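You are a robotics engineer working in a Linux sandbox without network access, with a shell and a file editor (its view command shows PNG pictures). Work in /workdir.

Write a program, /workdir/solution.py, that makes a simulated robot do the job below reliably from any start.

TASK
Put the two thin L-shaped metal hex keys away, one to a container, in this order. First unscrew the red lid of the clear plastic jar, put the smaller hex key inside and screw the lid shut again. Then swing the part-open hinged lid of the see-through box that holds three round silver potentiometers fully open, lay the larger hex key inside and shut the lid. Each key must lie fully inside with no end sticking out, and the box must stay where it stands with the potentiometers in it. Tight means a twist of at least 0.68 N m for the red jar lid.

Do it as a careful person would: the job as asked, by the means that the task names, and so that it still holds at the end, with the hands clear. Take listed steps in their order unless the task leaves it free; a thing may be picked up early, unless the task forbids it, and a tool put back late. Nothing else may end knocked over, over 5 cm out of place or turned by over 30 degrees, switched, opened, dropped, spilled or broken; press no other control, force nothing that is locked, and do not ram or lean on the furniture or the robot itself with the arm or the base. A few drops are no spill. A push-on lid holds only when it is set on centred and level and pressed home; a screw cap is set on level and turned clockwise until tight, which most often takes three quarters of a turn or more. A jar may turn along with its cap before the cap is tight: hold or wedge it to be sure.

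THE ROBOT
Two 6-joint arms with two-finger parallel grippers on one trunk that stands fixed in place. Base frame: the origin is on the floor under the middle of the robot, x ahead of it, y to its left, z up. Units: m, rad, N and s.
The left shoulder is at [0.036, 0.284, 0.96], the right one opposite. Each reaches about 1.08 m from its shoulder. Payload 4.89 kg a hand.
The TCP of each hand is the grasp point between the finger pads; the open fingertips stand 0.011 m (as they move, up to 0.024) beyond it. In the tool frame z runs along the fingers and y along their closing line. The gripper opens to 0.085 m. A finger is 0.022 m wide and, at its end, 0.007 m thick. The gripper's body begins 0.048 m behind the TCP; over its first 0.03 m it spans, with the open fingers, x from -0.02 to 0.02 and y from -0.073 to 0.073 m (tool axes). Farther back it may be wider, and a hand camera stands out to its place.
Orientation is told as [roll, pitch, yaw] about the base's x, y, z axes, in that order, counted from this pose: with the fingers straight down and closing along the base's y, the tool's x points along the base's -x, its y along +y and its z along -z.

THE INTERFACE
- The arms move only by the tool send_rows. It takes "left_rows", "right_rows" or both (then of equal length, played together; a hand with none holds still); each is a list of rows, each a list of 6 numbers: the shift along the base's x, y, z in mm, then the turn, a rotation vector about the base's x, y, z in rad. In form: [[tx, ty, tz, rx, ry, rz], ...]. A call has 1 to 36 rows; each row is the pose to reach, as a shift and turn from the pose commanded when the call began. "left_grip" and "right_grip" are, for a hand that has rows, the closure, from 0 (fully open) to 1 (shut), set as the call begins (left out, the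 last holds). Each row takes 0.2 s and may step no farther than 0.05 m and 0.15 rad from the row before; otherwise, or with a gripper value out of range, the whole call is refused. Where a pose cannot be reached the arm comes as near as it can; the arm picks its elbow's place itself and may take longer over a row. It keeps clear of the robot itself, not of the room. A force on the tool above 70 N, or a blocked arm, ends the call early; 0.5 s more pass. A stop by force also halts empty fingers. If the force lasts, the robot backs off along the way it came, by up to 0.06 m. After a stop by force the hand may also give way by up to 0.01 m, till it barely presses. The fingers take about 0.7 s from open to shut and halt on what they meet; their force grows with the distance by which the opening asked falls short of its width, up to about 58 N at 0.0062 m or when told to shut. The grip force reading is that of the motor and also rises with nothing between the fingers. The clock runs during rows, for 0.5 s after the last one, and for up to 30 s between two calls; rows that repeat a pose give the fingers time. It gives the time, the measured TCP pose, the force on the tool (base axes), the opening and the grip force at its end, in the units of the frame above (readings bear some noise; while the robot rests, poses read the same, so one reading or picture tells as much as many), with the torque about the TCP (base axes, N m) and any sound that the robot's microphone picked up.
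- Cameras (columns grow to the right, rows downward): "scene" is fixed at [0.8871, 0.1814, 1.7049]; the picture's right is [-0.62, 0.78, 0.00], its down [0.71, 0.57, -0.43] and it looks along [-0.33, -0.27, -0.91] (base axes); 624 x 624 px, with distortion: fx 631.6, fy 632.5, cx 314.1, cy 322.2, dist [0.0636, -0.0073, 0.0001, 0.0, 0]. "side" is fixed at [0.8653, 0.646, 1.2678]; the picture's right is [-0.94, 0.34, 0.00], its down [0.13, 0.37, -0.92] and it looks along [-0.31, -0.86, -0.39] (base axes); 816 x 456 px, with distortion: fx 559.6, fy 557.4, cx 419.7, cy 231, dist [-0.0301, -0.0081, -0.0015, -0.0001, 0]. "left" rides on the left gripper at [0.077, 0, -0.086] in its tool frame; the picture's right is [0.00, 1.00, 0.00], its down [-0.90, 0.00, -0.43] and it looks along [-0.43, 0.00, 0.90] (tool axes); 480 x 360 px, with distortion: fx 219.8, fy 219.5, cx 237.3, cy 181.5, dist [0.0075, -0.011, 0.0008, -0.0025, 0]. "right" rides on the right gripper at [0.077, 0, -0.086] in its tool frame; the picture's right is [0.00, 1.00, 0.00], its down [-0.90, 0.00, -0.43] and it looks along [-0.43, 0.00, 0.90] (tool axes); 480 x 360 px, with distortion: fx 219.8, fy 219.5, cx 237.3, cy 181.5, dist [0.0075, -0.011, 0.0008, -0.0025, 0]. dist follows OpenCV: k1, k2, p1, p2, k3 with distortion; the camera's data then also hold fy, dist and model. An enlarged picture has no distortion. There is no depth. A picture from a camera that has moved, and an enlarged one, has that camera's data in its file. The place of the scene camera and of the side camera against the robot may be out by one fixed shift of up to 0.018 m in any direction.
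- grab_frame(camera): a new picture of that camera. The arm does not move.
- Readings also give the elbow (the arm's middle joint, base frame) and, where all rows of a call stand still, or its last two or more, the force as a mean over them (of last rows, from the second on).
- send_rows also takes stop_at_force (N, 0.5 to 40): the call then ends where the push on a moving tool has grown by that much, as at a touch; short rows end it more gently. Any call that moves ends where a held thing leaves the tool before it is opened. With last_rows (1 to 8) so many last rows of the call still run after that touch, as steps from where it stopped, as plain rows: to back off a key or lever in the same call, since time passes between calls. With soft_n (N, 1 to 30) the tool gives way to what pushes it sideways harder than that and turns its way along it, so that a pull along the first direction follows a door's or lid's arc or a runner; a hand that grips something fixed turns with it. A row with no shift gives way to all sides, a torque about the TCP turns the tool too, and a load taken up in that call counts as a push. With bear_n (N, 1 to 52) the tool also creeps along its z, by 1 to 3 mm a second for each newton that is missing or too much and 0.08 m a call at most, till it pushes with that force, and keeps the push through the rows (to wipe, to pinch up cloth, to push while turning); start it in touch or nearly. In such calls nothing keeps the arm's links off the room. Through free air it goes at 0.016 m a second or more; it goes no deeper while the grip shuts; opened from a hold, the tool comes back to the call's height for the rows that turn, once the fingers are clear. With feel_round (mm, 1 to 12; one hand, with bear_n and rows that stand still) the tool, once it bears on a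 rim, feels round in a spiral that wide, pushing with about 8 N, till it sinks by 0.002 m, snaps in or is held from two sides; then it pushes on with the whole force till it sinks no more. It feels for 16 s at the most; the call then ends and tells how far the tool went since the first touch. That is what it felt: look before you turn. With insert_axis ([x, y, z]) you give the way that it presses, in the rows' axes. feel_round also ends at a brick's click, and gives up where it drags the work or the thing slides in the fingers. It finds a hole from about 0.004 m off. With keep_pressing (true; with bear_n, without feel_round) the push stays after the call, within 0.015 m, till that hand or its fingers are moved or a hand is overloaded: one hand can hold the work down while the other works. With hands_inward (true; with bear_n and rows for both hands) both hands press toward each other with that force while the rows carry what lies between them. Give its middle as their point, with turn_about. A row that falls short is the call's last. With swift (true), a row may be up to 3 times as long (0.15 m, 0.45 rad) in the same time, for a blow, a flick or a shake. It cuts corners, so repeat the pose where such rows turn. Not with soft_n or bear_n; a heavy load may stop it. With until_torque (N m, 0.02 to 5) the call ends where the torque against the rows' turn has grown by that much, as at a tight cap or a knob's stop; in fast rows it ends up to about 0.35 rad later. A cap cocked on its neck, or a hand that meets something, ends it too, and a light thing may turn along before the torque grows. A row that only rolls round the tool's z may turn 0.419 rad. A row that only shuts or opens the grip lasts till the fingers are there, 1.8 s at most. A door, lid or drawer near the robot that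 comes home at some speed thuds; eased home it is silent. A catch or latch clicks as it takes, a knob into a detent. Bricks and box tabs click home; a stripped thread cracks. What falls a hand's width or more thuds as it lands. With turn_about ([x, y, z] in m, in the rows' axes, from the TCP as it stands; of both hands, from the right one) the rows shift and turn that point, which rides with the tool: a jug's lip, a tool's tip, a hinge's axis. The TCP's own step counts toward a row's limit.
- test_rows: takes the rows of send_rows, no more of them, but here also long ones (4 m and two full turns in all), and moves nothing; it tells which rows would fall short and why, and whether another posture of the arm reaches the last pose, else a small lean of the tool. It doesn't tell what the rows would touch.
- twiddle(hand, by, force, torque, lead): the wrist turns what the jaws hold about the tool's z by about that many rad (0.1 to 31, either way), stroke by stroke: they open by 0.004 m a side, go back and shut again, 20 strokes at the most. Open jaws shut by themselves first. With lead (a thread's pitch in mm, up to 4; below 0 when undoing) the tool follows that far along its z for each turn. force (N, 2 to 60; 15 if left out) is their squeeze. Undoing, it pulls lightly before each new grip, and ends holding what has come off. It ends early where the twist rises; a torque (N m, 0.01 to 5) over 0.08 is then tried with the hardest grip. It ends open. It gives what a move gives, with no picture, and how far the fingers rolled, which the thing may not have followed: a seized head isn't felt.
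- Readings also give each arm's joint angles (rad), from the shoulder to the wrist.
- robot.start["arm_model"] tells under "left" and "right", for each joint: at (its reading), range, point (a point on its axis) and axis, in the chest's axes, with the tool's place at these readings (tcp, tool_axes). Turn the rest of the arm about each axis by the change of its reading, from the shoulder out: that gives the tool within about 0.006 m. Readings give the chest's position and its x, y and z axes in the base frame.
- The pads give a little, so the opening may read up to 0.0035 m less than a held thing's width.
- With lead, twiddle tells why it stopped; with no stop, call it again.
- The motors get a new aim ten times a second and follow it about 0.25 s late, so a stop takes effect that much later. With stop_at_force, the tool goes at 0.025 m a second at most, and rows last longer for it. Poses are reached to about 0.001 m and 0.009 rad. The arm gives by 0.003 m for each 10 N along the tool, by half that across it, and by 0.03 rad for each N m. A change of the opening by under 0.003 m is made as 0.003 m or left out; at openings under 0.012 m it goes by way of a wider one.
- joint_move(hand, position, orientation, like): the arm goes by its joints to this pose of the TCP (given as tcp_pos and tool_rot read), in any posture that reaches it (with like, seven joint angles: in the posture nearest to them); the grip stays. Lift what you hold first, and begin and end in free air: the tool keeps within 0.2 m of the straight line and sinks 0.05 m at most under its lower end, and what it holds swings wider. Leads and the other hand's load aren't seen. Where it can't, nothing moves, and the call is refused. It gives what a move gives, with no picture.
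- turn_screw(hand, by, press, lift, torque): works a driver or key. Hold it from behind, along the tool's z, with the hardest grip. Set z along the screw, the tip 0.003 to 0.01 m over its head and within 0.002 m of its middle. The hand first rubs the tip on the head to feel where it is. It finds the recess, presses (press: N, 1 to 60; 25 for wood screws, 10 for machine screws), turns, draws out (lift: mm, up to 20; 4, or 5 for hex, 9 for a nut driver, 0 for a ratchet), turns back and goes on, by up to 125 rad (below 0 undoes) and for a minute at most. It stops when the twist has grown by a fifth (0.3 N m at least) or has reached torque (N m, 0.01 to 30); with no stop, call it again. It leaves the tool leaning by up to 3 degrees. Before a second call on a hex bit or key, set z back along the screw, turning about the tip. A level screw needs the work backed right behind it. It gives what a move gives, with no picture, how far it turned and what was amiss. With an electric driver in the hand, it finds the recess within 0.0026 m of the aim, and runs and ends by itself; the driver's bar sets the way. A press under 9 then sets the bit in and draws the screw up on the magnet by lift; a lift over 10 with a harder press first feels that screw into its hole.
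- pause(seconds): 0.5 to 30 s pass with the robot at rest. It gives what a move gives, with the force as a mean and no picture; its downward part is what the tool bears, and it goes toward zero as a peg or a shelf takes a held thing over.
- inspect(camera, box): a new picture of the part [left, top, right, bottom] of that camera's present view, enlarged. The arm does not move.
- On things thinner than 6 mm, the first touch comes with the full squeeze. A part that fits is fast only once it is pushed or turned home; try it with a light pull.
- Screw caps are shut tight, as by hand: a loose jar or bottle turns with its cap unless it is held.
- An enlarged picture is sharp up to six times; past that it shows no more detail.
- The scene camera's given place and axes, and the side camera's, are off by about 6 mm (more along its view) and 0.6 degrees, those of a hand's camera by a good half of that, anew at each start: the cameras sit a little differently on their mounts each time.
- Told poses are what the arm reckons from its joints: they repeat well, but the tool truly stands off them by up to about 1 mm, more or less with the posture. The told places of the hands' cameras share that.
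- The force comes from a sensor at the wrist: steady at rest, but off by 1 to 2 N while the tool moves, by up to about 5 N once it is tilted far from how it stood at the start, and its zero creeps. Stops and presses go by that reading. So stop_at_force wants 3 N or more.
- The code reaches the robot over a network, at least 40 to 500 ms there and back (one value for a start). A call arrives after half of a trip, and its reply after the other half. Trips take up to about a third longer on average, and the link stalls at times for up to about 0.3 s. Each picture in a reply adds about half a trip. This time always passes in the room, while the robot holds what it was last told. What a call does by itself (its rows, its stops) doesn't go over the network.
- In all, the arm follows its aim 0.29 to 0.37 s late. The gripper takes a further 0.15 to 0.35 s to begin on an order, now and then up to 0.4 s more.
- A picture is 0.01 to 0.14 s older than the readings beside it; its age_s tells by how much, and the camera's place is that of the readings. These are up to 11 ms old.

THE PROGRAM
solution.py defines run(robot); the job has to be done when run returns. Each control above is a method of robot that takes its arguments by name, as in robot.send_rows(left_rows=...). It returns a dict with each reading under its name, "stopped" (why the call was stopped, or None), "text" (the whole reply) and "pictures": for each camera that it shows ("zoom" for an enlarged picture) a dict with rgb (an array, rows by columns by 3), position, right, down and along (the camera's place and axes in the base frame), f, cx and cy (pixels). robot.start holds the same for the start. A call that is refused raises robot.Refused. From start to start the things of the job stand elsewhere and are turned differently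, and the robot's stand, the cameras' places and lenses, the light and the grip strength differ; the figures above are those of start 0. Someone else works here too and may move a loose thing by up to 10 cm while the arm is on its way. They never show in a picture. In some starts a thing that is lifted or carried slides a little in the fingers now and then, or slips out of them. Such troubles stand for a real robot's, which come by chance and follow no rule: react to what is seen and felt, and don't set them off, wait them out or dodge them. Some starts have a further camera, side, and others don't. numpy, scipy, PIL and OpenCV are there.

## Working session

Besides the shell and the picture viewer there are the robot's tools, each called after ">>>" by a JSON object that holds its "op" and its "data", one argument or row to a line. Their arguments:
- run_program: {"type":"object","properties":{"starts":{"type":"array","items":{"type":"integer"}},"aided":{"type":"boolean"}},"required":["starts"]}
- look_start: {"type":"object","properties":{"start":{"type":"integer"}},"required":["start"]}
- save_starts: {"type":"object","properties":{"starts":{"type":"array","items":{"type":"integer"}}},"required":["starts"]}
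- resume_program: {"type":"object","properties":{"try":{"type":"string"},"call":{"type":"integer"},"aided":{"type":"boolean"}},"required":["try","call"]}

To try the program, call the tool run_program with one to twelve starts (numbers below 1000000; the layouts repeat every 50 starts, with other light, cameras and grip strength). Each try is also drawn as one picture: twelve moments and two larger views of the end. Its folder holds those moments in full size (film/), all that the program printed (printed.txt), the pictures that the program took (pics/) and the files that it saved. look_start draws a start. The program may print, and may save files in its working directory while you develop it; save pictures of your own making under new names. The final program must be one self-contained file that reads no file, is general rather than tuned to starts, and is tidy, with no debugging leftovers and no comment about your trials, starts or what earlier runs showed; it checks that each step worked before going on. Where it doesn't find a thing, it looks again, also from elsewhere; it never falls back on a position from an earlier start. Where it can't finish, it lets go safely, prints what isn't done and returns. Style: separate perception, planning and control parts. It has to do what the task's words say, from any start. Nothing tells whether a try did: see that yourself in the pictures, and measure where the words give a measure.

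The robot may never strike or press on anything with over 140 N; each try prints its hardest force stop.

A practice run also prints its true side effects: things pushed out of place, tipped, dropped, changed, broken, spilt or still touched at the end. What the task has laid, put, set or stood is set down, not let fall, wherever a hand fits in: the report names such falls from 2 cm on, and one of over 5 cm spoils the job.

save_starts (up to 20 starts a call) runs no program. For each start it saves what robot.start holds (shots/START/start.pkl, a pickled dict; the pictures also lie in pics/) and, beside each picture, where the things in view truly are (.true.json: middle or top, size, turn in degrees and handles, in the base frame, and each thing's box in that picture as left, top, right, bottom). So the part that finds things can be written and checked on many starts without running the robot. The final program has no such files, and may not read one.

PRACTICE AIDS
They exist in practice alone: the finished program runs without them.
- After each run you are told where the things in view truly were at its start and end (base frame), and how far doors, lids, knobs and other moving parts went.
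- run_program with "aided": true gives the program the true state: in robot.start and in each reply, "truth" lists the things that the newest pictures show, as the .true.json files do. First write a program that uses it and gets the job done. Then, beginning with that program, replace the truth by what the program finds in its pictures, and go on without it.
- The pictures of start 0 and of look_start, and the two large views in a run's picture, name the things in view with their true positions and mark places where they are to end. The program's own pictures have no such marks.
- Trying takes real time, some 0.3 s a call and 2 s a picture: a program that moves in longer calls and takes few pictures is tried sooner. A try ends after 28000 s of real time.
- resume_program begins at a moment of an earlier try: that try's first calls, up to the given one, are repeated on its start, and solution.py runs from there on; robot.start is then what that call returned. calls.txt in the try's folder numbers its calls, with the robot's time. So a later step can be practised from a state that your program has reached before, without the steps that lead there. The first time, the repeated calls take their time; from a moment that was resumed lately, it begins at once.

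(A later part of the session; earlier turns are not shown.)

```bash
cd /workdir; cat src/50_lookout.py; cat src/26_sights.py
```

```text
# ======================================================================================
# Looking: perception and control together
# ======================================================================================

def survey(rig):
    """Shows the bench to the hands' cameras from high up, corrects all cameras by it, and gives the ground."""
    for arm in rig.arms.values():
        arm.set_opening(0.02)
        arm.follow(thinned(sweep(arm, park_pose(arm)), 0.04))
    scene, views = rig.picture('scene'), []
    for arm in rig.arms.values():
        for pose in survey_poses(arm):
            arm.follow(thinned(sweep(arm, pose), 0.04))
            views.append(rig.picture(arm.side))
        arm.follow(thinned(sweep(arm, park_pose(arm)), 0.04))
    corrections, height = calibrate(views, scene, guess_bench_height(*views[:2]))
    rig.corrections.update(corrections)
    return Ground([views[first:first + 2] for first in (0, 3, 5, 8)], height)


class Snapshot(NamedTuple):
    """A close view of a place, and how the hand stood for it."""
    view: View
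    target: np.ndarray
    reach: float
    pose: Pose
    opening: float


class Overview(NamedTuple):
    """The fixed camera's views of the bench, and where a key lies in them."""
    views: list
    key: Key


class Eyes:
    """Takes the views: wide ones of the tiles that cover the front of the bench, and close ones of a place."""
    TILE_REACH, TILE_PITCH = 0.18, 0.18

    # Where the hand stands for a view, from the target and in its own axes.
    CLOSE, FAR = (-0.06, 0.0, -0.125), (-0.06, 0.0, -0.24)
    SLANTED = (-0.07, 0.09, -0.11), (0.02, 0.0, -0.11), (-0.07, -0.09, -0.11)

    def __init__(self, rig, mover, layout):
        self.rig, self.mover, self.layout = rig, mover, layout
        row = lift(np.column_stack([np.zeros(5), self.TILE_PITCH * (np.arange(5) - 2.3)]), layout.ground.height)
        self.tiles = row + np.outer(0.15 - layout.ground.inset(row), heading(0.0))
        self.arm, self.latest = None, None

    def _face(self, target, offset, swing=0.0):
        """Takes a hand to where its camera has a good view of the target; tells which arm, or None."""
        relief, options = self.mover.relief(), []
        for arm in self.mover.free_arms:
            cost, pose = plan_vantage(arm, relief, target, offset, swing)
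            options.append((cost + 3 * apart(target, arm.chain.base) + 0.4 * self.mover.parked(arm), arm, pose))
        cost, arm, pose = min(options, key=lambda option: option[0])
        if np.isinf(cost):
            return None
        self.mover.go(arm, pose)
        return arm

    def scene_views(self):
        self.mover.park()
        return [(tile, self.rig.close_up('scene', tile, self.TILE_REACH)) for tile in self.tiles]

    def hand_views(self):
        arms = ((tile, self._face(tile, self.FAR)) for tile in self.tiles)
        return [(tile, self.rig.close_up(arm.side, tile, self.TILE_REACH)) for tile, arm in arms if arm]

    def slanted_views(self, target):
        arms = (self._face(target, offset) for offset in self.SLANTED)
        return [self.rig.close_up(arm.side, target, 0.09) for arm in arms if arm]

    def changes_since(self, scene_views):
        pairs = [(old, new) for (_, old), (_, new) in zip(scene_views, self.scene_views())]
        sheet = Sheet(self.tiles.min(0) - self.TILE_REACH, self.tiles.max(0) + self.TILE_REACH, 0.0007)
        return Change(pairs, sheet, self.layout.ground.height)

    def change_since(self, snapshot):
        """Takes the snapshot once more, and tells what has changed."""
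        arm = self.rig.arms[snapshot.view.camera]
        self.mover.go(arm, snapshot.pose)
        arm.set_opening(snapshot.opening)
        pair = snapshot.view, self.rig.close_up(arm.side, snapshot.target, snapshot.reach)
        return Change([pair], Sheet.around(snapshot.target, 0.15, 0.0005), snapshot.target[2])

    def spots(self, sight, views):
        """The likeliest places of a thing, by wide views."""
        found = [spot for middle, view in views
                 for spot in sight.spot(view, Sheet.around(middle, self.TILE_REACH, 0.001), self.layout)]
        places = [place for _, place in sorted(found, key=lambda spot: -spot[0])]
        return [place for count, place in enumerate(places)
                if all(apart(place, other) > 0.015 for other in places[:count])][:3]

    def glance(self, arm, sight, place):
        """What the hand's camera shows at a place from where the hand is."""
        place = lift(place, self.layout.ground.height)
        target = place + sight.height * UP
        view = self.rig.close_up(arm.side, target, sight.reach)
        self.arm, self.latest = arm, Snapshot(view, target, sight.reach, arm.pose, arm.opening)
        return sight.measure(view, place, self.layout)

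    def scene_glance(self, sight, place):
        self.mover.park()
        return sight.measure(self.rig.close_up('scene', place + sight.height * UP, sight.reach), place, self.layout)

    def finds(self, sight, places, swing=0.0):
        """The thing, each time that a close view of one of the places shows it."""
        for place in places:
            arm = self._face(lift(place, self.layout.ground.height + sight.height), self.CLOSE, swing)
            found = arm and self.glance(arm, sight, place)
            if found:
                yield found

    def finds_near(self, sight, place):
        """Looks at the place, and then round about it."""
        yield from self.finds(sight, [place])
        if self.arm:
            wide = self.rig.close_up(self.arm.side, place, self.TILE_REACH)
            yield from self.finds(sight, self.spots(sight, [(place, wide)])[:2])

    def finds_all_over(self, sight):
        """Searches the bench with the fixed camera, and then with the hands'."""
        for views, swing in ((self.scene_views, 1.2), (self.hand_views, -1.2)):
            yield from self.finds(sight, self.spots(sight, views()), swing)
        self.layout.doubted.clear()
        raise Missing(f'the {sight.name} is not to be seen')


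class KeySearch:
    """One search for a key that has been seen before, and that may have been dropped, pushed or put elsewhere."""

    def __init__(self, eyes, before):
        self.eyes, self.layout, self.before = eyes, eyes.layout, before
        self.sight, self.known = KeySight(before.key.size), eyes.layout.keys.get(before.key.size)

    def _change(self):
        return self.eyes.changes_since(self.before.views)

    def _is_credible(self, key):
        """Once a key has left its place, it is none of the things that lie as they did before."""
        if self.known and key.is_like(self.known, 0.006):
            return True
        print('find', round(float(key.score), 2), key.middle.round(3), self._change.covers(key))  #dev
        return self._change.covers(key) or not self._change.covers(self.before.key)

    def _changed_places(self):
        """The other places where something has come or gone, outside the containers; the nearest come first."""
        places = [place for place in self._change.places()
                  if not self.layout.encloses(place) and apart(place, self.before.key.middle) > 0.008]
        print('changed places', np.round(places, 3)[..., :2].tolist())  #dev
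        return sorted(places, key=lambda place: apart(place, (self.known or self.before.key).middle))[:3]

    def _level(self, places):
        return next(filter(self._is_credible, self.eyes.finds(self.sight, places)), None)

    def _askew(self, place):
        """Looks from three sides for the key near a place, where it may stand on edge, lean or hang on something."""
        layout, foot = self.layout, lift(place, self.layout.ground.height)
        height = 0.025 + (JAR_HEIGHT if apart(foot, layout.jar) < 2 * JAR_RADIUS else BOX_HEIGHT)
        views = self.eyes.slanted_views(foot + height / 2 * UP)
        level = filter(None, (self.sight.measure(view, foot, layout) for view in views))
        for key, other in itertools.combinations(level, 2):
            if key.is_like(other, 0.004) and self._is_credible(key):
                return key
        key = find_key_askew(views, self._change, self.sight.size, foot, height) if len(views) > 1 else None
        print('askew', self.sight.name, foot.round(4).tolist(), round(height, 3), key and key.middle.round(3))  #dev
        return None if key is None or layout.encloses(key.line()) or layout.doubts(key) > 1 else key

    def near(self):
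        """The key near the place where it is thought to be, or level where something has changed, or None."""
        found = self.known and (self._level([self.known.middle]) or self._level(self._changed_places()))
        if self.known and (not found or self.layout.doubts(found)):
            return self._askew((found or self.known).middle) or found
        return found

    def anywhere(self):
        return (self.near() or next(filter(None, map(self._askew, self._changed_places())), None)
                or next(filter(self._is_credible, self.eyes.finds_all_over(self.sight))))


class Lookout:
    """Finds the things of the job and keeps the layout up to date."""

    def __init__(self, rig, mover, layout):
        self.rig, self.layout, self.eyes = rig, layout, Eyes(rig, mover, layout)
        self.while_empty, self.before = {}, {}

    def _find(self, sight, last):
        near = () if last is None else self.eyes.finds_near(sight, last)
        return next(itertools.chain(near, self.eyes.finds_all_over(sight)))

    def _first_find(self, sight, scene_views):
        """The first key at its likeliest places that is clear to see, or else the best one."""
        finds = []
        for key in self.eyes.finds(sight, self.eyes.spots(sight, scene_views)):
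            finds.append(key)
            print('first find', round(float(key.score), 2), key.middle.round(3)) if key.score <= 0.45 else 0  #dev
            if key.score > 0.45:
                break
        return max(finds, key=lambda key: key.score) if finds else self._find(sight, None)

    def everything(self):
        views = self.eyes.scene_views()
        jar, box = (next(iter(self.eyes.spots(sight, views)), None) for sight in (JAR, BOX))
        for place, radius in ((jar, 0.06), (box, 0.08)):
            if place is not None:
                self.layout.ground.strike(place, radius)
        self.jar(jar)
        self.layout.jar_home = self.layout.jar
        self.box(box)
        for size in (LARGE_KEY, SMALL_KEY):
            self.layout.keys[size] = self._first_find(KeySight(size), views)
            self.before[size] = Overview(views, self.layout.keys[size])

    def jar(self, guess=None):
        layout = self.layout
        centre, covered = self._find(JAR, guess if layout.jar is None else layout.jar)
        layout.jar = lift(centre, layout.ground.height)
        layout.lid = centre if covered else None if layout.jar_covered else layout.lid

    def loose_lid(self):
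        self.layout.lid = self._find(LOOSE_LID, self.layout.lid).centre

    def box(self, guess=None):
        """Where the hand's camera shows the flap other than it was left, the fixed camera has a say as well."""
        layout, known = self.layout, self.layout.box
        box = layout.box = self._find(BOX, known.pose.p if known else guess)
        if known and abs(box.angle - known.angle) > radians(6):
            other = self.eyes.scene_glance(BOX, box.pose.p) or box
            print('second opinion', np.degrees([known.angle, box.angle, other.angle]).round())  #dev
            layout.box = box._replace(angle=min(box.angle, other.angle, key=lambda angle: abs(angle - known.angle)))

    def key(self, size):
        self.layout.keys[size] = KeySearch(self.eyes, self.before[size]).anywhere()
        return self.layout.keys[size]

    def key_is_near_its_place(self, size):
        found = KeySearch(self.eyes, self.before[size]).near()
        if found:
            self.layout.keys[size] = found
        return bool(found)

    def key_is_anywhere(self, size):
        try:
            return bool(self.key(size))
        except Missing:
            return False

    def seems_moved(self, arm, top):
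        """A quick look at the lid or the jar's ring, through the hand's camera or else through the fixed one."""
        verdicts = (still_there(self.rig.close_up(camera, top, JAR.reach), top) for camera in (arm.side, 'scene'))
        return next((not there for there in verdicts if there is not None), False)

    def mind_the_jar(self, arm):
        """Makes sure, before a hand goes low, that nobody has put the jar into its way."""
        before = self.layout.jar
        if self.seems_moved(arm, self.layout.jar_top):
            print('jar seems moved')  #dev
            self.jar()
            if apart(before, self.layout.jar) > 0.004:
                raise Trouble('the jar has been moved')

    def note_empty(self, key, container, snapshot):
        """Keeps views of how things stand before the key goes into its container, for as long as that stays put."""
        first = self.while_empty.get(key.size)
        if first is None or (key.is_level and apart(first[0], container) > 0.0025):
            self.while_empty[key.size] = container, snapshot
            if key.is_level:
                self.before[key.size] = Overview(self.eyes.scene_views(), key)

    def change_in_container(self, size):
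        return self.eyes.change_since(self.while_empty[size][1])
# ======================================================================================
# Perception: what to look for
#
# A sight spots its thing roughly in a wide view, as a list of (score, place on the bench), and
# measures it in a close view, which gives None if it isn't there.
# ======================================================================================

class Round(NamedTuple):
    """The top of the lid (filled), or the ring of the open jar."""
    centre: np.ndarray
    filled: bool


class RoundSight(NamedTuple):
    name: str
    forms: tuple
    reach = 0.065

    @property
    def height(self):
        return np.mean([height for height, _ in self.forms])

    def spot(self, view, sheet, layout):
        bench = layout.ground.height
        found = [find_red_round(view, sheet, bench + height, filled) for height, filled in self.forms]
        return [(score, lift(centre, bench)) for score, centre in found if score > 0.3]

    def measure(self, view, place, layout):
        for height, filled in self.forms:
            score, centre = find_red_round(view, Sheet.around(place, self.reach, 0.001), place[2] + height, filled)
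            edge = fit_red_edge(view, centre) if score > 0.4 else None
            if edge is not None:
                scale = (LID_RADIUS if filled else RING_RADIUS) / edge[1]
                by_size = view.pose.p + scale * (edge[0] - view.pose.p)
                if abs(by_size[2] - centre[2]) < 0.02:
                    return Round(by_size if filled and by_size[2] > centre[2] + 0.006 else edge[0], filled)
        return None


class BoxSight:
    name, height, reach = 'parts box', 0.03, 0.11

    def spot(self, view, sheet, layout):
        score, row = find_pot_row(view, sheet, layout.ground.height)
        return [(score, row.p)] if score > 0.15 else []

    def measure(self, view, place, layout):
        score, row = find_pot_row(view, Sheet.around(place, 0.06, 0.0005), place[2])
        likeness, box = fit_box(view, row, layout.ground) if score > 0.25 else (0, None)
        return box if likeness > 0.3 else None


class KeySight(NamedTuple):
    size: KeySize
    height, reach = 0.002, 0.06

    @property
    def name(self):
        return self.size.name

    def _keys(self, view, sheet, layout, **options):
        """What looks like a key on the bench, or on the loose lid, the best first."""
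        def lying_on(floor):
            level = floor + self.size.thick / 2
            return find_keys(view, sheet, level, layout.open_bench(sheet.points(level)), **options)

        def over_lid(key):
            return apart(view.locate(view.project(key.middle), layout.lid[2]), layout.lid) < LID_RADIUS

        found = lying_on(layout.ground.height)
        if layout.lid_is_loose and apart(sheet.points(0), layout.lid).min() < LID_RADIUS:
            found = [*itertools.filterfalse(over_lid, found), *filter(over_lid, lying_on(layout.lid[2]))]
        found = [key for key in found if layout.open_bench(key.line()).mean() > 0.6 and layout.doubts(key) < 2]
        return sorted(found, key=lambda key: -key.score)

    def spot(self, view, sheet, layout):
        return [(key.score - 0.15 * (key.size != self.size), lift(key.middle, layout.ground.height))
                for key in self._keys(view, sheet, layout, least=0.25)]

    def measure(self, view, place, layout):
        found = [key for key in self._keys(view, Sheet.around(place, self.reach, 0.0006), layout, least=0.3)
                 if key.size == self.size and apart(key.middle, place) < self.reach - 0.035]
        if not found:
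            return None
        degrees = round(math.degrees(bearing(found[0].pose.R[:, 0])))
        finer = self._keys(view, Sheet.around(found[0].middle, self.reach, 0.0005), layout,
                           angles=range(degrees - 4, degrees + 5))
        return next((key for key in finer if key.is_like(found[0], 0.005)), found[0])


JAR = RoundSight('jar', ((SHUT_JAR_HEIGHT, True), (RING_HEIGHT, False)))
LOOSE_LID = RoundSight('jar lid', ((LID_HEIGHT, True),))
BOX = BoxSight()
```

```bash
cd /workdir; cat src/42_skills.py; cat src/33_keyplans.py
```

```text
# ======================================================================================
# Control: work in contact
# ======================================================================================

TIGHTEN_TO = 1.0


def grip_across(arm, width, name, tolerance=0.005):
    if abs(arm.set_opening(0.0) - width) > tolerance:
        arm.set_opening(FULL_OPENING)
        raise Trouble(f'the {arm.side} hand did not get hold of the {name}')
    return arm.opening


def lift_off(arm, load):
    """Lifts what the fingers have gripped, and makes sure that it has come along."""
    arm.load = load
    arm.nudge(HOVER * UP, step=0.006)
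    if not arm.holds_load:
        raise Trouble(f'the {load.name} is not in the {arm.side} hand')


def come_down(arm, pose):
    """Takes the open fingers straight down about a thing."""
    if arm.move(pose, 0.006, stop_at_force=5.0):
        raise Trouble(f'the {arm.side} hand met something on its way down')


def unscrew(arm):
    """Turns the lid stroke by stroke until a light pull takes it off; the hand begins open, about the lid."""
    rise = THREAD_PITCH * STROKE / math.tau * UP
    for stroke_count in range(1, 10):
        grip_across(arm, 2 * LID_RADIUS, 'jar lid')
        if arm.nudge(rise, STROKE):
            raise Trouble('the jar lid does not turn')
        if stroke_count >= 4:
            level = arm.pose
            if not arm.nudge(0.014 * UP, stop_at_force=6.0):
                return
            arm.move(level, 0.002)
        arm.set_opening(FULL_OPENING)
        arm.nudge(spin=-STROKE, spin_step=0.3)
    raise Trouble('the jar lid does not come off')


def seat_lid(arm, seated):
    """Sets the lid on the neck from just above the rim; where it catches on the rim, it feels round for the way in."""
    arm.touch_down(arm.pose.p[2] - seated + 0.006)
    if arm.pose.p[2] > seated + 0.006:
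        arm.feel_round(0.005)
    if abs(arm.pose.p[2] - seated) > 0.006:
        raise Trouble('the lid does not sit on the jar')


def screw_on(arm, start):
    """Turns the seated lid down, stroke by stroke from the start pose, until it binds."""
    sink = -THREAD_PITCH * STROKE / math.tau * UP
    for count in range(9):
        arm.set_opening(FULL_OPENING)
        arm.follow(between(arm.pose, start.shifted(min(count, 3) * sink), 0.003, 0.14))
        grip_across(arm, 2 * LID_RADIUS, 'jar lid')
        if arm.nudge(sink, -STROKE, spin_step=0.1, until_torque=0.5):
            print('bound in stroke', count)  #dev
            if count == 0:
                raise Trouble('the jar lid sits askew')
            return
    raise Trouble('the jar lid does not get tight')


def tighten(arm):
    """Goes on in small turns until the wrist, at rest, reads a twist well above the one asked; tells that twist."""
    arm.set_opening(FULL_OPENING)
    arm.rest()
    zero, twist = arm.torque[2], 0.0
    grip_across(arm, 2 * LID_RADIUS, 'jar lid')
    for _ in range(15):
        arm.nudge(spin=-0.035)
        twist = arm.torque[2] - zero
        if twist > TIGHTEN_TO:
            return twist
    raise Trouble(f'the jar lid takes a twist of only {twist:.2f} N m')


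def set_down(arm, pose):
    """Lowers the load at the pose until it is borne, and lets go."""
    if arm.move(pose.shifted(0.007 * UP), 0.008) or not arm.touch_down(0.016) or not arm.holds_load:
        raise Trouble(f'the {arm.load.name} was not set down')
    arm.set_opening(0.02 if arm.load.key else FULL_OPENING)


def grip_key(grasp):
    """Shuts the fingers on the key, and gives it as a load."""
    key = grasp.held
    if not -0.001 < grasp.arm.set_opening(0.0) - key.size.thick < 0.0018:
        grasp.arm.set_opening(grasp.opening)
        raise Trouble(f'the {grasp.arm.side} hand did not get hold of the {key.size.name}')
    return Load(key.size.name, key.size.thick, key.line(), key)


def set_tips_down(arm, pose, floor, ease):
    """Lowers the fingers to the pose; where they are to stand on a floor, they feel for it and ease off again."""
    on_floor = pose.apply(hand_points(arm.opening))[:, 2].min() < floor + 0.002
    come_down(arm, pose.shifted(0.007 * UP))
    if arm.touch_down(0.014 if on_floor else 0.007):
        arm.nudge(ease * UP)


def shove(arm, pose, floor, shift):
    set_tips_down(arm, pose, floor, 0.0015)
    arm.nudge(shift, step=0.004, stop_at_force=5.0)
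    arm.nudge(HOVER * UP, step=0.01)


def take_by_the_end(grasp):
    """Slides the fingers about the end of a key that sticks out into the air, and takes it."""
    grasp.arm.move(grasp.pose, 0.004, stop_at_force=4.0)
    lift_off(grasp.arm, grip_key(grasp))


def let_in(arm, poses):
    """Takes the key down along the poses, lets it go at the last, or at a touch just before, and comes back."""
    size = arm.load.key.size
    for pose in poses[1:]:
        if arm.move(pose, 0.004, stop_at_force=4.0):
            arm.nudge(0.003 * UP)
            break
    arrived = arm.holds_load and arm.pose.p[2] < poses[-1].p[2] + 0.007
    if arrived:
        arm.set_opening(release_opening(size))
        arm.load = None
    arm.move(poses[0].shifted(0.01 * UP), 0.01)
    if not arrived:
        raise Trouble(f'the {size.name} did not go in as planned')
# ======================================================================================
# Planning: taking a key and letting it go
# ======================================================================================

class Grasp(NamedTuple):
    """The hand's pose at a key that lies still, and that key in the tool frame once it is pinched."""
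    cost: float
    arm: object
    pose: Pose
    opening: float
    held: Key


def margin_cost(margin):
    return np.where(margin > 0, 0.005 / np.maximum(margin, MARGINS[0]), np.inf)


def misses_fingers(points, thick, opening):
    """Do these points of a key, in the tool frame, keep clear of the places where the fingertips come down?"""
    beside, across, beyond = np.abs(points).T
    return ((beside > PAD_HALF_WIDTH + thick / 2 + 0.0035)
            | (abs(across - (opening + PAD_THICKNESS) / 2) > (PAD_THICKNESS + thick) / 2 + 0.0015)
            | (beyond > fingertip(opening) + thick / 2 + 0.002)).all()


def tips_at(spot, axes, floor, opening):
    """The pose in which the fingertips' lowest edge reaches past a spot of a key, as far as the floor allows."""
    lowest = axes @ [-PAD_HALF_WIDTH * np.sign(axes[2, 0].round(3)), 0, fingertip(opening)]
    return Pose(lift(spot, max(floor, spot[2] - 0.006)) - lowest, axes)


def grips(key, floor, opening):
    """(cost, pose, key in the tool frame) of each way to pinch one arm of a key, as deep as the floor allows.

    The hand may lean along that arm, and it may stand askew, as the key turns into line when the fingers shut.
    Of a key that is not level, the long arm is the one that is known for sure.
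    """
    thick, line, middle = key.size.thick, key.line(), key.middle
    limbs = (0.0, key.size.long, 0.0), (key.side * KEY_BEND, key.size.short, 0.0 if key.is_level else 3.0)
    leans, skews = np.radians([0, 8, -8, 16, -16, 24, -24, 32, -32]), np.radians([0, 12, -12, 24, -24])
    for (angle, reach, risk), lean, skew, flip in itertools.product(limbs, leans, skews, (0, math.pi)):
        way = key.pose.R @ heading(angle)
        axes = hand_axes(bearing(way) + skew + flip, lean, bearing(way) + skew)
        for station in np.arange(0.01, reach - 0.002, 0.004):
            contact = key.pose.p + station * way
            if contact[2] < floor - 0.002:
                continue
            pose = tips_at(contact, axes, floor, thick)
            in_line = Pose(contact + about_z(skew) @ (key.pose.p - contact), about_z(skew) @ key.pose.R)
            held = key._replace(pose=pose.inverse().times(in_line))
            if misses_fingers(pose.local(line), thick, opening) and misses_fingers(held.line(), thick, thick + 0.007):
                overhang = max(0.0, station + PAD_HALF_WIDTH / 2 - reach)
                yield ((lean != 0) + 2 * abs(lean) + 4 * abs(skew) + 40 * apart(contact, middle) + 150 * overhang
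                       + abs(way[2]) + risk, pose, held)


def plan_grasps(arms, relief, key, floor):
    """The grasps of a key that are free and within reach.

    Those cost more that would pinch something else as well or swing the key against it, and so do those in which
    the fingertips come to stand on what the key leans on.
    """
    grasps = []
    for opening, shallow, extra in [(0.02, 0.0, 0.0), (0.013, 0.0, 0.6)] + [(0.016, 0.008, 1.5)] * (not key.is_level):
        costs, poses, helds = zip(*grips(key, floor, opening))
        lines = np.array([pose.apply(held.line()) for pose, held in zip(poses, helds)])
        swing = length(lines - key.line()).max(-1) * (relief.room(lines, MARGINS[0]) < 0)
        poses, skin = stack(poses), hand_points(opening)
        pinches_more = relief.room(poses.shifted(shallow * UP).apply(hand_points(key.size.thick)), MARGINS[0]) < 0
        for arm in arms:
            margin = np.minimum(*(margin_of(arm, relief, poses.shifted(rise * UP), skin) for rise in (shallow, HOVER)))
            total = costs + margin_cost(margin) + extra + 3 * pinches_more + 2 * apart(poses.p, arm.chain.base)
            grasps += [Grasp(total[index] + 400 * swing[index], arm, poses.pick(index), opening, helds[index])
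                       for index in np.flatnonzero((margin > 0) & (swing < 0.01))]
    return grasps


def plan_shove(arms, relief, key, floor):
    """(arm, pose, shift): shut fingertips come down beside a key and push it into the open, or else push it over.

    Where the key is close to a wall, the fingers stand aside and push it along with their edge.
    """
    line, skin, options = key.line(), hand_points(0.0), []
    with_key = Relief(relief.ground, np.vstack([relief.posts, key_posts(key)]))
    ways, styles = np.radians(np.arange(-180, 180, 30)), ((0, 0), (0.35, 0), (0.7, 0), (0, 0.0125), (0, 0.0105))
    stances = [(spot, yaw, *style) for spot, yaw, style in itertools.product(line[::-2], ways, styles)]
    at_key = stack([tips_at(spot + aside * heading(yaw), hand_axes(yaw, lean), floor, 0.0)
                    for spot, yaw, lean, aside in stances])
    spots, _, leans, asides = map(np.array, zip(*stances))
    for arm, way in itertools.product(arms, heading(ways)):
        track = line + np.linspace(0.005, 0.03, 6)[:, None, None] * way
        blocked = relief.room(track + circle(0 * UP, 0.003, 8)[:, None, None], 0.0).max(0) < 0
        if blocked.any() or relief.ground.inset(track).min() < 0.02:
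            continue
        poses = at_key.shifted(-0.02 * way)
        margin = np.min([margin_of(arm, with_key, poses.shifted(rise * UP), skin) for rise in (0.0, HOVER)]
                        + [margin_of(arm, relief, at_key.shifted(on * way), skin) for on in (0.0, 0.022)], 0)
        aim = (60 * abs(np.cross(spots - key.middle, way)[:, 2]) if key.is_level else
               200 * (line[:, 2].max() - spots[:, 2]) - 4 * abs(dot(way, key.pose.R[:, 2])))
        hemmed_in = sum(relief.room(track[-1], gap) < 0 for gap in MARGINS)
        ahead = np.mean(relief.room((line + 0.06 * way)[:, None], MARGINS[1]) < 0)
        cost = margin_cost(margin) + leans + 400 * asides + aim + hemmed_in + 4 * ahead
        options.append((cost.min(), arm, poses.pick(cost.argmin()), 0.042 * way))
    cost, *plan = min(options, key=lambda option: option[0], default=[np.inf])
    if np.isinf(cost):
        raise Trouble(f'no hand gets at the {key.size.name}')
    return plan


def plan_handover(arm, held, taker, relief):
    """The pose in which the arm lays the held key on a free spot, turned so that the taker can get at it."""
    skin, now = hand_points(0.02), arm.pose.times(held.pose)
    spins = np.radians(sorted(range(-180, 180, 20), key=abs))
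    lay = stack([Pose(about_z(spin) @ (arm.pose.p - now.p), about_z(spin) @ arm.pose.R) for spin in spins])
    lay = lay.shifted(-lay.apply(np.vstack([skin, held.line()]))[0, :, 2].min() * UP)
    ways = spins + bearing(now.R[:, 0])
    take = Pose(0.02 * heading(ways) + fingertip(0) * UP, np.array([hand_axes(way) for way in ways]))
    for spot in free_spots(relief, now.p, 0.055):
        angles = taker.chain.solve(take.shifted(spot + 0.08 * UP))[0]
        handy = (angles[:, 2] > 0.45) & (abs(angles[:, 5]) < 2.4)
        for hand, poses in ((arm, lay), (arm, lay.shifted(2 * HOVER * UP)), (taker, take)):
            if handy.any():
                handy &= margin_of(hand, relief, poses.shifted(spot), skin) == MARGINS[-1]
        if handy.any():
            return lay.pick(handy.argmax()).shifted(spot)
    raise Trouble(f'no free place to lay the {held.size.name} down')


def plan_regrip(arm, held, relief, lid):
    """(pose, grasp): the pose that lays the key on the lid with its long arm sticking out, and a grasp of that end.

    Fingers that stand on the bench get hold of a key by their very tips; beside the lid they can reach past it.
    """
    size, opening, options = held.size, 0.016, []
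    for way, lean, flip in itertools.product(np.radians(np.arange(-180, 180, 15)), np.radians([40, 32]), (0, math.pi)):
        key = Pose(lid + 0.015 * heading(way) + size.thick / 2 * UP, about_z(way))
        axes = hand_axes(way + flip, lean, way + math.pi)
        end, edge = key.apply([size.long, 0, 0]), lid + LID_RADIUS * heading(way)
        outward, fingers = axes[:, 0] * np.sign(dot(axes[:, 0], heading(way))), axes[:, 2]
        pose = Pose(end - 0.007 * outward, axes).backed(fingertip(size.thick) + 0.0015 - dot(edge - end, fingers))
        lay = key.times(held.pose.inverse())
        poses = stack([lay, lay.shifted(HOVER * UP), pose, pose.backed(HOVER), pose.shifted(HOVER * UP)])
        cost = (margin_cost(margin_of(arm, relief, poses, hand_points(opening)).min()) - 3 * lean
                + 0.2 * (length(turn_vector(lay.R @ arm.pose.R.T)) + length(turn_vector(axes @ lay.R.T)))
                + 4 * math.exp(-relief.ground.inset(end) / 0.04))
        options.append((lay, Grasp(cost, arm, pose, opening, held._replace(pose=pose.inverse().times(key)))))
    lay, grasp = min(options, key=lambda option: option[1].cost)
    if np.isinf(grasp.cost):
        raise Trouble(f'the {arm.side} hand finds no room at the jar lid')
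    return lay, grasp


def release_opening(size):
    return size.thick + 0.006


def plan_into_jar(arm, relief, held, foot):
    """Poses that bring the held key over the jar, through its neck, and on until the knuckles near the rim."""
    options = []
    for yaw in np.radians(np.arange(-180, 180, 15)):
        axes = hand_axes(yaw)
        points = held.line() @ axes.T
        middle, radius = cv2.minEnclosingCircle(np.float32(1000 * points[:, :2]))
        middle, radius = lift(middle, 0.0) / 1000, radius / 1000 + held.size.thick / 2
        swerve = middle * min(1.0, (JAR_RADIUS - 0.006 - radius) / (length(middle) + 1e-6))
        over = foot - middle + (JAR_HEIGHT + 0.016 - min(points[:, 2].min(), -fingertip(0))) * UP
        through = foot - middle + (RING_HEIGHT - 0.008 + fingertip(0)) * UP
        deep = foot - middle + swerve + (JAR_HEIGHT - 0.042 + fingertip(0)) * UP
        poses = [Pose(place, axes) for place in (over, through, deep)]
        hand = hand_points(arm.opening)
        margin = margin_of(arm, relief, stack(poses), hand[hand[:, 2] < -0.06]).min()
        options.append((margin_cost(margin) + 0.3 * length(turn_vector(axes @ arm.pose.R.T)), poses))
    cost, poses = min(options, key=lambda option: option[0])
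    if np.isinf(cost):
        raise Trouble(f'the {arm.side} hand does not get into the jar')
    return poses


def plan_into_box(arm, relief, held, box):
    """Poses that bring the held key, level, over the box, and as low between its walls and knobs as the fingers fit."""
    key_points, hand = held.line(), hand_points(release_opening(held.size))
    fingers, thick = hand[hand[:, 2] > -0.035], held.size.thick
    options = list(itertools.product(np.radians(np.arange(-180, 180, 10)), np.radians([0, 10, -10])))
    axes = np.array([about_z(yaw) @ held.pose.R.T @ turn([0, tilt, 0]) for yaw, tilt in options])
    shifts = Sheet(-0.6 * BOX_HALF, 0.6 * BOX_HALF, 0.002).points(0.0).reshape(-1, 3)
    places = box.pose.apply(shifts)[:, None] - axes @ held.middle
    poses = Pose(places.reshape(-1, 3), np.tile(axes, (len(shifts), 1, 1)))
    cost, lines = np.tile(5 * abs(np.array(options)[:, 1]), len(shifts)), poses.apply(key_points)
    clear = np.max([margin * (relief.room(lift(lines, box.pose.p[2] + SHAFT_HEIGHT + margin), margin) > 0.002)
                    for margin in thick / 2 + np.array([0.002, 0.0035, 0.005])], 0)
    inside = (abs(box.pose.local(lines)[..., :2]) < BOX_HALF).all((1, 2)) & (clear > 0)
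    poses, cost = poses.pick(inside), (cost - 300 * clear)[inside]
    floor = box.pose.p[2] + BOX_WALL + thick
    rise = np.max([-relief.room(poses.apply(fingers), MARGINS[0]), -relief.room(poses.apply(key_points), thick),
                   floor - poses.apply(key_points)[..., 2].min(-1)], 0)
    poses, cost = poses.shifted(rise[:, None] * UP), cost + 100 * rise
    for index in np.argsort(cost)[:1000]:
        deep = poses.pick(index)
        lowest = deep.apply(np.vstack([key_points, fingers]))[:, 2].min()
        over = deep.shifted((box.pose.p[2] + BOX_HEIGHT + 0.009 - lowest) * UP)
        if margin_of(arm, relief, stack([over, deep]), hand[hand[:, 2] <= -0.035]).all():
            return [over, deep]
    raise Trouble(f'the {arm.side} hand does not get into the box')
```

```bash
cd /workdir; cat src/23_keys.py; ls runs/033_start244 runs/033_start244/pics | head -120; cut -c1-220 runs/033_start244/calls.txt | head -120
```

```text
# ======================================================================================
# Perception: the hex keys
# ======================================================================================

def stroke(image, *pieces):
    """For every cell the weighted sum of the image's means along pieces (weight, offset, offset) next to it."""
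    reach = math.ceil(max(length(end) for _, *ends in pieces for end in ends))
    padded = cv2.copyMakeBorder(image, reach, reach, reach, reach, cv2.BORDER_CONSTANT)
    total = np.zeros_like(image)
    for weight, start, end in pieces:
        spots = np.rint(np.linspace(start[:2], end[:2], min(8, 1 + round(length(end - start))))).astype(int) + reach
        for row, column in spots:
            shifted = padded[row:row + image.shape[0], column:column + image.shape[1]]
            cv2.scaleAdd(shifted, weight / len(spots), total, total)
    return total


class Bars:
    """The thin straight bars that a view shows on a level plane, such as the arms of a key.

    A bar stands out from a ground which is alike on both of its sides.
    """

    def __init__(self, view, sheet, height):
        colours, shown = view.sample(sheet.points(height))
        usual = np.log(cv2.medianBlur(np.uint8(colours), 2 * round(0.008 / sheet.cell) + 1) + np.float32(20))
        colours, self.cell = np.log(colours + 20), sheet.cell
        self._contrast = (colours - usual)[..., 0] * shown
        self._smooth = cv2.GaussianBlur(colours, (0, 0), 0.001 / sheet.cell)

    def running(self, degrees):
        """For every cell, from 0 to 1: does a bar run through it in that direction?"""
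        along, across = (heading(radians(angle)) / self.cell for angle in (degrees, degrees + 90))
        lines = abs(stroke(self._contrast, (1, -0.002 * along, 0.002 * along)))
        core = stroke(lines, (1, -0.0018 * across, 0.0018 * across))
        flanks = stroke(lines, (0.5, 0.0045 * across, 0.0065 * across), (0.5, -0.0045 * across, -0.0065 * across))
        step = stroke(self._smooth, (1, 0.006 * across, 0.007 * across), (-1, -0.006 * across, -0.007 * across))
        return np.clip((core - flanks) / (core + 0.15), 0, 1) / (1 + (abs(step).sum(-1) / 0.9) ** 4)


class EdgePairs:
    """The parallel edges, a key's width apart, that a view shows against a level plane, whatever the ground."""

    def __init__(self, view, sheet, height):
        self.eye, self.sheet, self.height = view.pose.p, sheet, height
        colours, shown = view.sample(sheet.points(height))
        colours = cv2.GaussianBlur(np.log(colours + 20), (0, 0), 0.0003 / sheet.cell)
        slopes = np.stack(np.gradient(colours, axis=(0, 1)), -1) * cv2.erode(np.uint8(shown), disc(2))[..., None, None]
        self._table = np.array([self._running(slopes, radians(degrees)) for degrees in range(0, 180, 10)])

    def _running(self, slopes, angle):
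        along, across = (0.001 * heading(way)[:2] / self.sheet.cell for way in (angle, angle + math.pi / 2))
        rise = abs(stroke(slopes @ np.float32(across), (1, -2 * along, 2 * along))).max(-1)
        unrest = stroke(abs(slopes @ np.float32(along)), (1, -2 * along, 2 * along)).max(-1)
        edges = cv2.dilate(np.clip((rise - 1.5 * unrest) / (rise + 0.06), 0, 1), disc(1))
        return np.max([np.minimum(*(stroke(edges, (1, side * across, side * across)) for side in (half, -half)))
                       for half in (1.5, 2.0, 2.5, 3.0)], 0)

    def at(self, points):
        """From 0 to 1: does a pair of any direction show where these points of space do?"""
        return self._table.max(0)[self.sheet.index(seen_against(self.eye, points, self.height))]

    def along(self, points):
        """The same for straight rows of points in space, and a pair that runs along each row."""
        flat = seen_against(self.eye, points, self.height)
        tens = np.rint(np.degrees(bearing(flat[..., -1:, :] - flat[..., :1, :])) / 10).astype(int)
        return self._table[(tens % len(self._table), *self.sheet.index(flat))]


class Change:
    """Where views from one place, in pairs of before and after, differ against a level plane."""

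    def __init__(self, pairs, sheet, height):
        self.eye, self.sheet, self.height = pairs[0][1].pose.p, sheet, height
        self._changed = np.any([self._differences(pair) for pair in pairs], 0)
        self._near = cv2.dilate(np.uint8(self._changed), disc(0.0025 / sheet.cell))

    def _differences(self, pair):
        (old, shown), (new, _) = (view.sample(self.sheet.points(self.height)) for view in pair)
        old, new = (np.log(cv2.GaussianBlur(colours.mean(-1), (0, 0), 0.8) + 20) for colours in (old, new))
        new, slack = new - np.median((new - old)[shown]), disc(0.0012 / self.sheet.cell)
        return shown & (np.maximum(cv2.erode(old, slack) - new, new - cv2.dilate(old, slack)) > 0.1)

    def area(self, holds, height):
        """How much has changed of that part of a level plane which a container holds."""
        points = seen_against(self.eye, self.sheet.points(self.height)[self._changed], height)
        return holds(points).sum() * (self.sheet.cell * (self.eye[2] - height) / (self.eye[2] - self.height)) ** 2

    def touches(self, points):
        """Which points of space show where something has changed."""
        return self._near[self.sheet.index(seen_against(self.eye, points, self.height))]

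    def covers(self, key):
        return self.touches(key.line()).mean() > 0.6

    def places(self):
        """The middles of the changed patches that are as large as a key or larger."""
        _, _, boxes, middles = cv2.connectedComponentsWithStats(self._near)
        areas = boxes[1:, cv2.CC_STAT_AREA] * self.sheet.cell ** 2
        return lift(self.sheet.place(middles[1:, ::-1]), self.height)[areas > 2e-4]


def both(first, second):
    """A score of two that is low unless each is high."""
    return (first + second) / 4 + np.minimum(first, second) / 2


def key_scores(view, sheet, height, angles):
    """For each size, side and angle (in degrees): how well a level key with its bend in each cell fits the picture."""
    running = functools.cache(Bars(view, sheet, height).running)

    def arm(degrees, reach):
        way, evidence = heading(radians(degrees)) / sheet.cell, running(degrees % 180)
        inner = stroke(evidence, (1, 0.005 * way, 0.72 * reach * way), (-0.5, -0.005 * way, -0.011 * way))
        outer = stroke(evidence, (1, 0.72 * reach * way, (reach - 0.001) * way),
                       (-0.6, (reach + 0.002) * way, (reach + 0.008) * way))
        return both(inner, outer)

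    for size, degrees in itertools.product((SMALL_KEY, LARGE_KEY), angles):
        long = arm(degrees, size.long)
        for side in (1, -1):
            short = arm(degrees + side * round(math.degrees(KEY_BEND)), size.short)
            yield (size, side, degrees), both(long, short) * (size.long / SMALL_KEY.long) ** 0.35


def find_keys(view, sheet, height, allowed=True, angles=range(0, 360, 5), least=0.2):
    """All that looks like a key lying level at that height, the best first."""
    best, which, kinds = np.zeros(sheet.shape, np.float32), np.zeros(sheet.shape, int), []
    for kind, scores in key_scores(view, sheet, height, angles):
        which[scores > best], best = len(kinds), np.maximum(best, scores)
        kinds.append(kind)
    best, found = best * allowed, []
    peaks = np.argwhere((best > least) & (best == ndimage.maximum_filter(best, round(0.008 / sheet.cell))))
    for index in sorted(map(tuple, peaks), key=lambda index: -best[index]):
        size, side, degrees = kinds[which[index]]
        key = Key(size, side, Pose(lift(sheet.place(index), height), about_z(radians(degrees))), best[index])
        if all(np.mean(spatial.distance.cdist(key.line(), other.line()).min(1) < 0.004) < 0.2 for other in found):
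            found.append(key)
    return found


def key_fits(maps, weigh, size, poses):
    """How well a key in each of these poses in space fits the edges of several views.

    A view has less say about an arm that points at it, and about a short arm that it shows on top of the long one.
    """
    def arm(way, reach, count):
        stations = np.r_[-0.009, -0.006, np.linspace(0.005, reach - 0.001, count), reach + 0.003, reach + 0.006]
        points = poses.apply(np.outer(stations, way))
        shown = np.array([edges.along(points) for edges in maps]) * weigh(points)
        ends = np.array([seen_against(edges.eye, points[:, [2, -3]], edges.height) for edges in maps])
        return shown[..., 2:-2].mean(-1) - 0.3 * shown[..., [0, 1, -2, -1]].mean(-1), ends[:, :, 1] - ends[:, :, 0]

    def overall(fits, spans):
        say = np.clip(length(spans) / 0.012, 0.05, 1)
        return 0.7 * np.average(fits, 0, say) + 0.3 * (fits + 0.3 * (1 - say)).min(0)

    long, long_spans = arm(heading(0.0), size.long, 12)
    short, short_spans = arm(heading(KEY_BEND), size.short, 6)
    on_top = dot(unit(long_spans), unit(short_spans)) > math.cos(radians(25))
    return 0.65 * overall(long, long_spans) + 0.35 * overall(short * (1 - on_top / 2), short_spans)


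def likely_poses(maps, weigh, size, cloud, random):
    """Many poses of a key whose long arm runs through the cloud of points along edges that all views show."""
    def best(candidates, evidence, count):
        return candidates[np.argsort(np.mean(evidence, 0) + np.min(evidence, 0))[-count:]]

    cloud = best(cloud, np.array([edges.at(cloud) for edges in maps]) * weigh(cloud), 4000)
    pairs = random.choice(cloud, (2, 150000))
    rows = np.linspace(*pairs[:, abs(length(pairs[1] - pairs[0]) - 0.6 * size.long) < 0.25 * size.long], 12, axis=1)
    rows = random.choice(best(rows, [edges.along(rows).mean(-1) for edges in maps], 300), 30000)
    ways = unit(rows[:, -1] - rows[:, 0])
    across = unit(np.cross(ways, random.normal(size=ways.shape)))
    return Pose(rows[:, 0] - random.uniform(0, 0.6 * size.long, (len(rows), 1)) * ways,
                np.stack([ways, across, np.cross(ways, across)], -1))


def find_key_askew(views, change, size, foot, height):
    """The key that has come to lie anyhow near a place on the bench, up to that height over it, or None."""
    def weigh(points):
        return 0.3 + 0.7 * change.touches(points)

    maps = [EdgePairs(view, Sheet.around(foot, 0.1, 0.0005), foot[2] + height / 2) for view in views]
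    sheet, random = Sheet.around(foot, 0.065, 0.0012), np.random.default_rng(0)
    cloud = np.vstack([sheet.points(foot[2] + rise).reshape(-1, 3) for rise in np.arange(0.001, height, sheet.cell)])
    poses = likely_poses(maps, weigh, size, cloud, random)
    for spread in (1.0, 1.0, 0.7, 0.7, 0.5, 0.3, 0.15, 0.0):
        sunk = poses.apply(Key(size, 1, None).skeleton())[..., 2].min(-1) < foot[2]
        scores = key_fits(maps, weigh, size, poses) - sunk
        best = poses.pick(np.repeat(np.argsort(-scores)[:round(1 + 300 * spread)], 25))
        wobble = spread * random.normal(size=(2, len(best.p), 3)) * random.random((len(best.p), 1))
        poses = best.times(Pose(wobble[0] * (0.004, 0.0015, 0.0015),
                                Rotation.from_rotvec(wobble[1] * (0.5, 0.05, 0.05)).as_matrix()))
    print('askew score', scores.max().round(2))  #dev
    return Key(size, 1, poses.pick(0), scores.max()) if scores.max() > 0.4 else None
runs/033_start244:
calls.txt
film
film.png
pics
printed.txt
solution.py

runs/033_start244/pics:
000_left.json
000_left.png
000_right.json
000_right.png
000_scene.json
000_scene.png
000_side.json
000_side.png
006_scene.json
006_scene.png
008_left.json
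008_left.png
011_left.json
011_left.png
013_left.json
013_left.png
016_left.json
016_left.png
019_left.json
019_left.png
025_right.json
025_right.png
027_right.json
027_right.png
030_right.json
030_right.png
032_right.json
032_right.png
035_right.json
035_right.png
039_zoom.json
039_zoom.png
041_zoom.json
041_zoom.png
042_zoom.json
042_zoom.png
043_zoom.json
043_zoom.png
044_zoom.json
044_zoom.png
047_zoom.json
047_zoom.png
049_zoom.json
049_zoom.png
054_zoom.json
054_zoom.png
057_zoom.json
057_zoom.png
061_zoom.json
061_zoom.png
066_zoom.json
066_zoom.png
069_zoom.json
069_zoom.png
075_zoom.json
075_zoom.png
079_zoom.json
079_zoom.png
116_zoom.json
116_zoom.png
118_zoom.json
118_zoom.png
120_zoom.json
120_zoom.png
122_zoom.json
122_zoom.png
125_zoom.json
125_zoom.png
126_zoom.json
126_zoom.png
127_zoom.json
127_zoom.png
128_zoom.json
128_zoom.png
129_zoom.json
129_zoom.png
130_zoom.json
130_zoom.png
131_zoom.json
131_zoom.png
134_zoom.json
134_zoom.png
150_zoom.json
150_zoom.png
151_zoom.json
151_zoom.png
160_zoom.json
160_zoom.png
162_zoom.json
162_zoom.png
163_zoom.json
163_zoom.png
164_zoom.json
164_zoom.png
165_zoom.json
165_zoom.png
166_zoom.json
166_zoom.png
169_zoom.json
169_zoom.png
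171_zoom.json
171_zoom.png
173_zoom.json
173_zoom.png
175_zoom.json
175_zoom.png
179_zoom.json
179_zoom.png
181_zoom.json
181_zoom.png
183_zoom.json
1 1.7 s send_rows
2 4.9 s send_rows
3 6.6 s send_rows
4 9.2 s send_rows
5 9.3 s grab_frame
6 13.3 s send_rows
7 13.5 s grab_frame
8 15.7 s send_rows
9 15.8 s grab_frame
10 20.6 s send_rows
11 20.8 s grab_frame
12 25.0 s send_rows
13 25.2 s grab_frame
14 27.4 s send_rows
15 27.5 s grab_frame
16 33.1 s send_rows
17 35.5 s send_rows
18 39.0 s send_rows
19 39.1 s grab_frame
20 41.4 s send_rows
21 41.5 s grab_frame
22 46.3 s send_rows
23 46.5 s grab_frame
24 50.9 s send_rows
25 51.0 s grab_frame
26 53.2 s send_rows
27 53.4 s grab_frame
28 59.0 s send_rows
29 61.3 s send_rows
30 73.4 s inspect
31 73.6 s inspect
32 73.9 s inspect
33 74.1 s inspect
34 74.3 s inspect
35 82.1 s send_rows
36 82.2 s inspect
37 85.1 s send_rows
38 85.3 s inspect
39 94.9 s send_rows
40 100.3 s send_rows
41 100.4 s inspect
42 107.1 s send_rows
43 107.3 s inspect
44 113.4 s send_rows
45 118.2 s send_rows
46 118.3 s inspect
47 123.6 s send_rows
48 128.2 s joint_move
49 130.0 s send_rows
50 130.1 s inspect
51 133.2 s send_rows
52 133.3 s inspect
53 134.5 s send_rows
54 138.5 s send_rows
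55 140.6 s send_rows
56 145.5 s send_rows
57 145.7 s inspect
58 147.5 s send_rows
59 152.5 s send_rows
60 152.6 s inspect
61 155.0 s send_rows
62 157.2 s send_rows
63 160.9 s send_rows
64 163.1 s send_rows
65 165.2 s send_rows
66 167.2 s send_rows
67 170.9 s send_rows
68 172.2 s send_rows
69 174.4 s send_rows
70 176.5 s send_rows
71 180.3 s send_rows
72 182.2 s send_rows
73 184.4 s send_rows
74 186.3 s send_rows
75 190.1 s send_rows
76 192.4 s send_rows
77 194.3 s send_rows
78 200.2 s send_rows
79 201.5 s send_rows
80 202.7 s send_rows
81 204.7 s send_rows
82 206.0 s send_rows
83 207.8 s send_rows
84 212.0 s send_rows
85 213.3 s send_rows
86 215.5 s send_rows
87 217.8 s send_rows
88 222.3 s joint_move
89 227.2 s send_rows
90 227.3 s inspect
91 230.3 s send_rows
92 230.4 s inspect
93 233.4 s send_rows
94 233.5 s inspect
95 237.1 s send_rows
96 237.2 s inspect
97 243.0 s send_rows
98 243.2 s inspect
99 243.4 s inspect
100 243.6 s inspect
101 243.8 s inspect
102 244.1 s inspect
103 244.8 s inspect
104 245.0 s inspect
105 246.8 s send_rows
106 252.2 s send_rows
107 252.4 s inspect
108 254.6 s send_rows
109 256.3 s send_rows
110 258.3 s send_rows
111 259.4 s send_rows
112 261.0 s send_rows
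113 262.9 s send_rows
114 268.9 s send_rows
115 272.2 s send_rows
116 273.4 s send_rows
117 275.6 s send_rows
118 276.9 s send_rows
119 278.6 s send_rows
120 280.2 s send_rows
```

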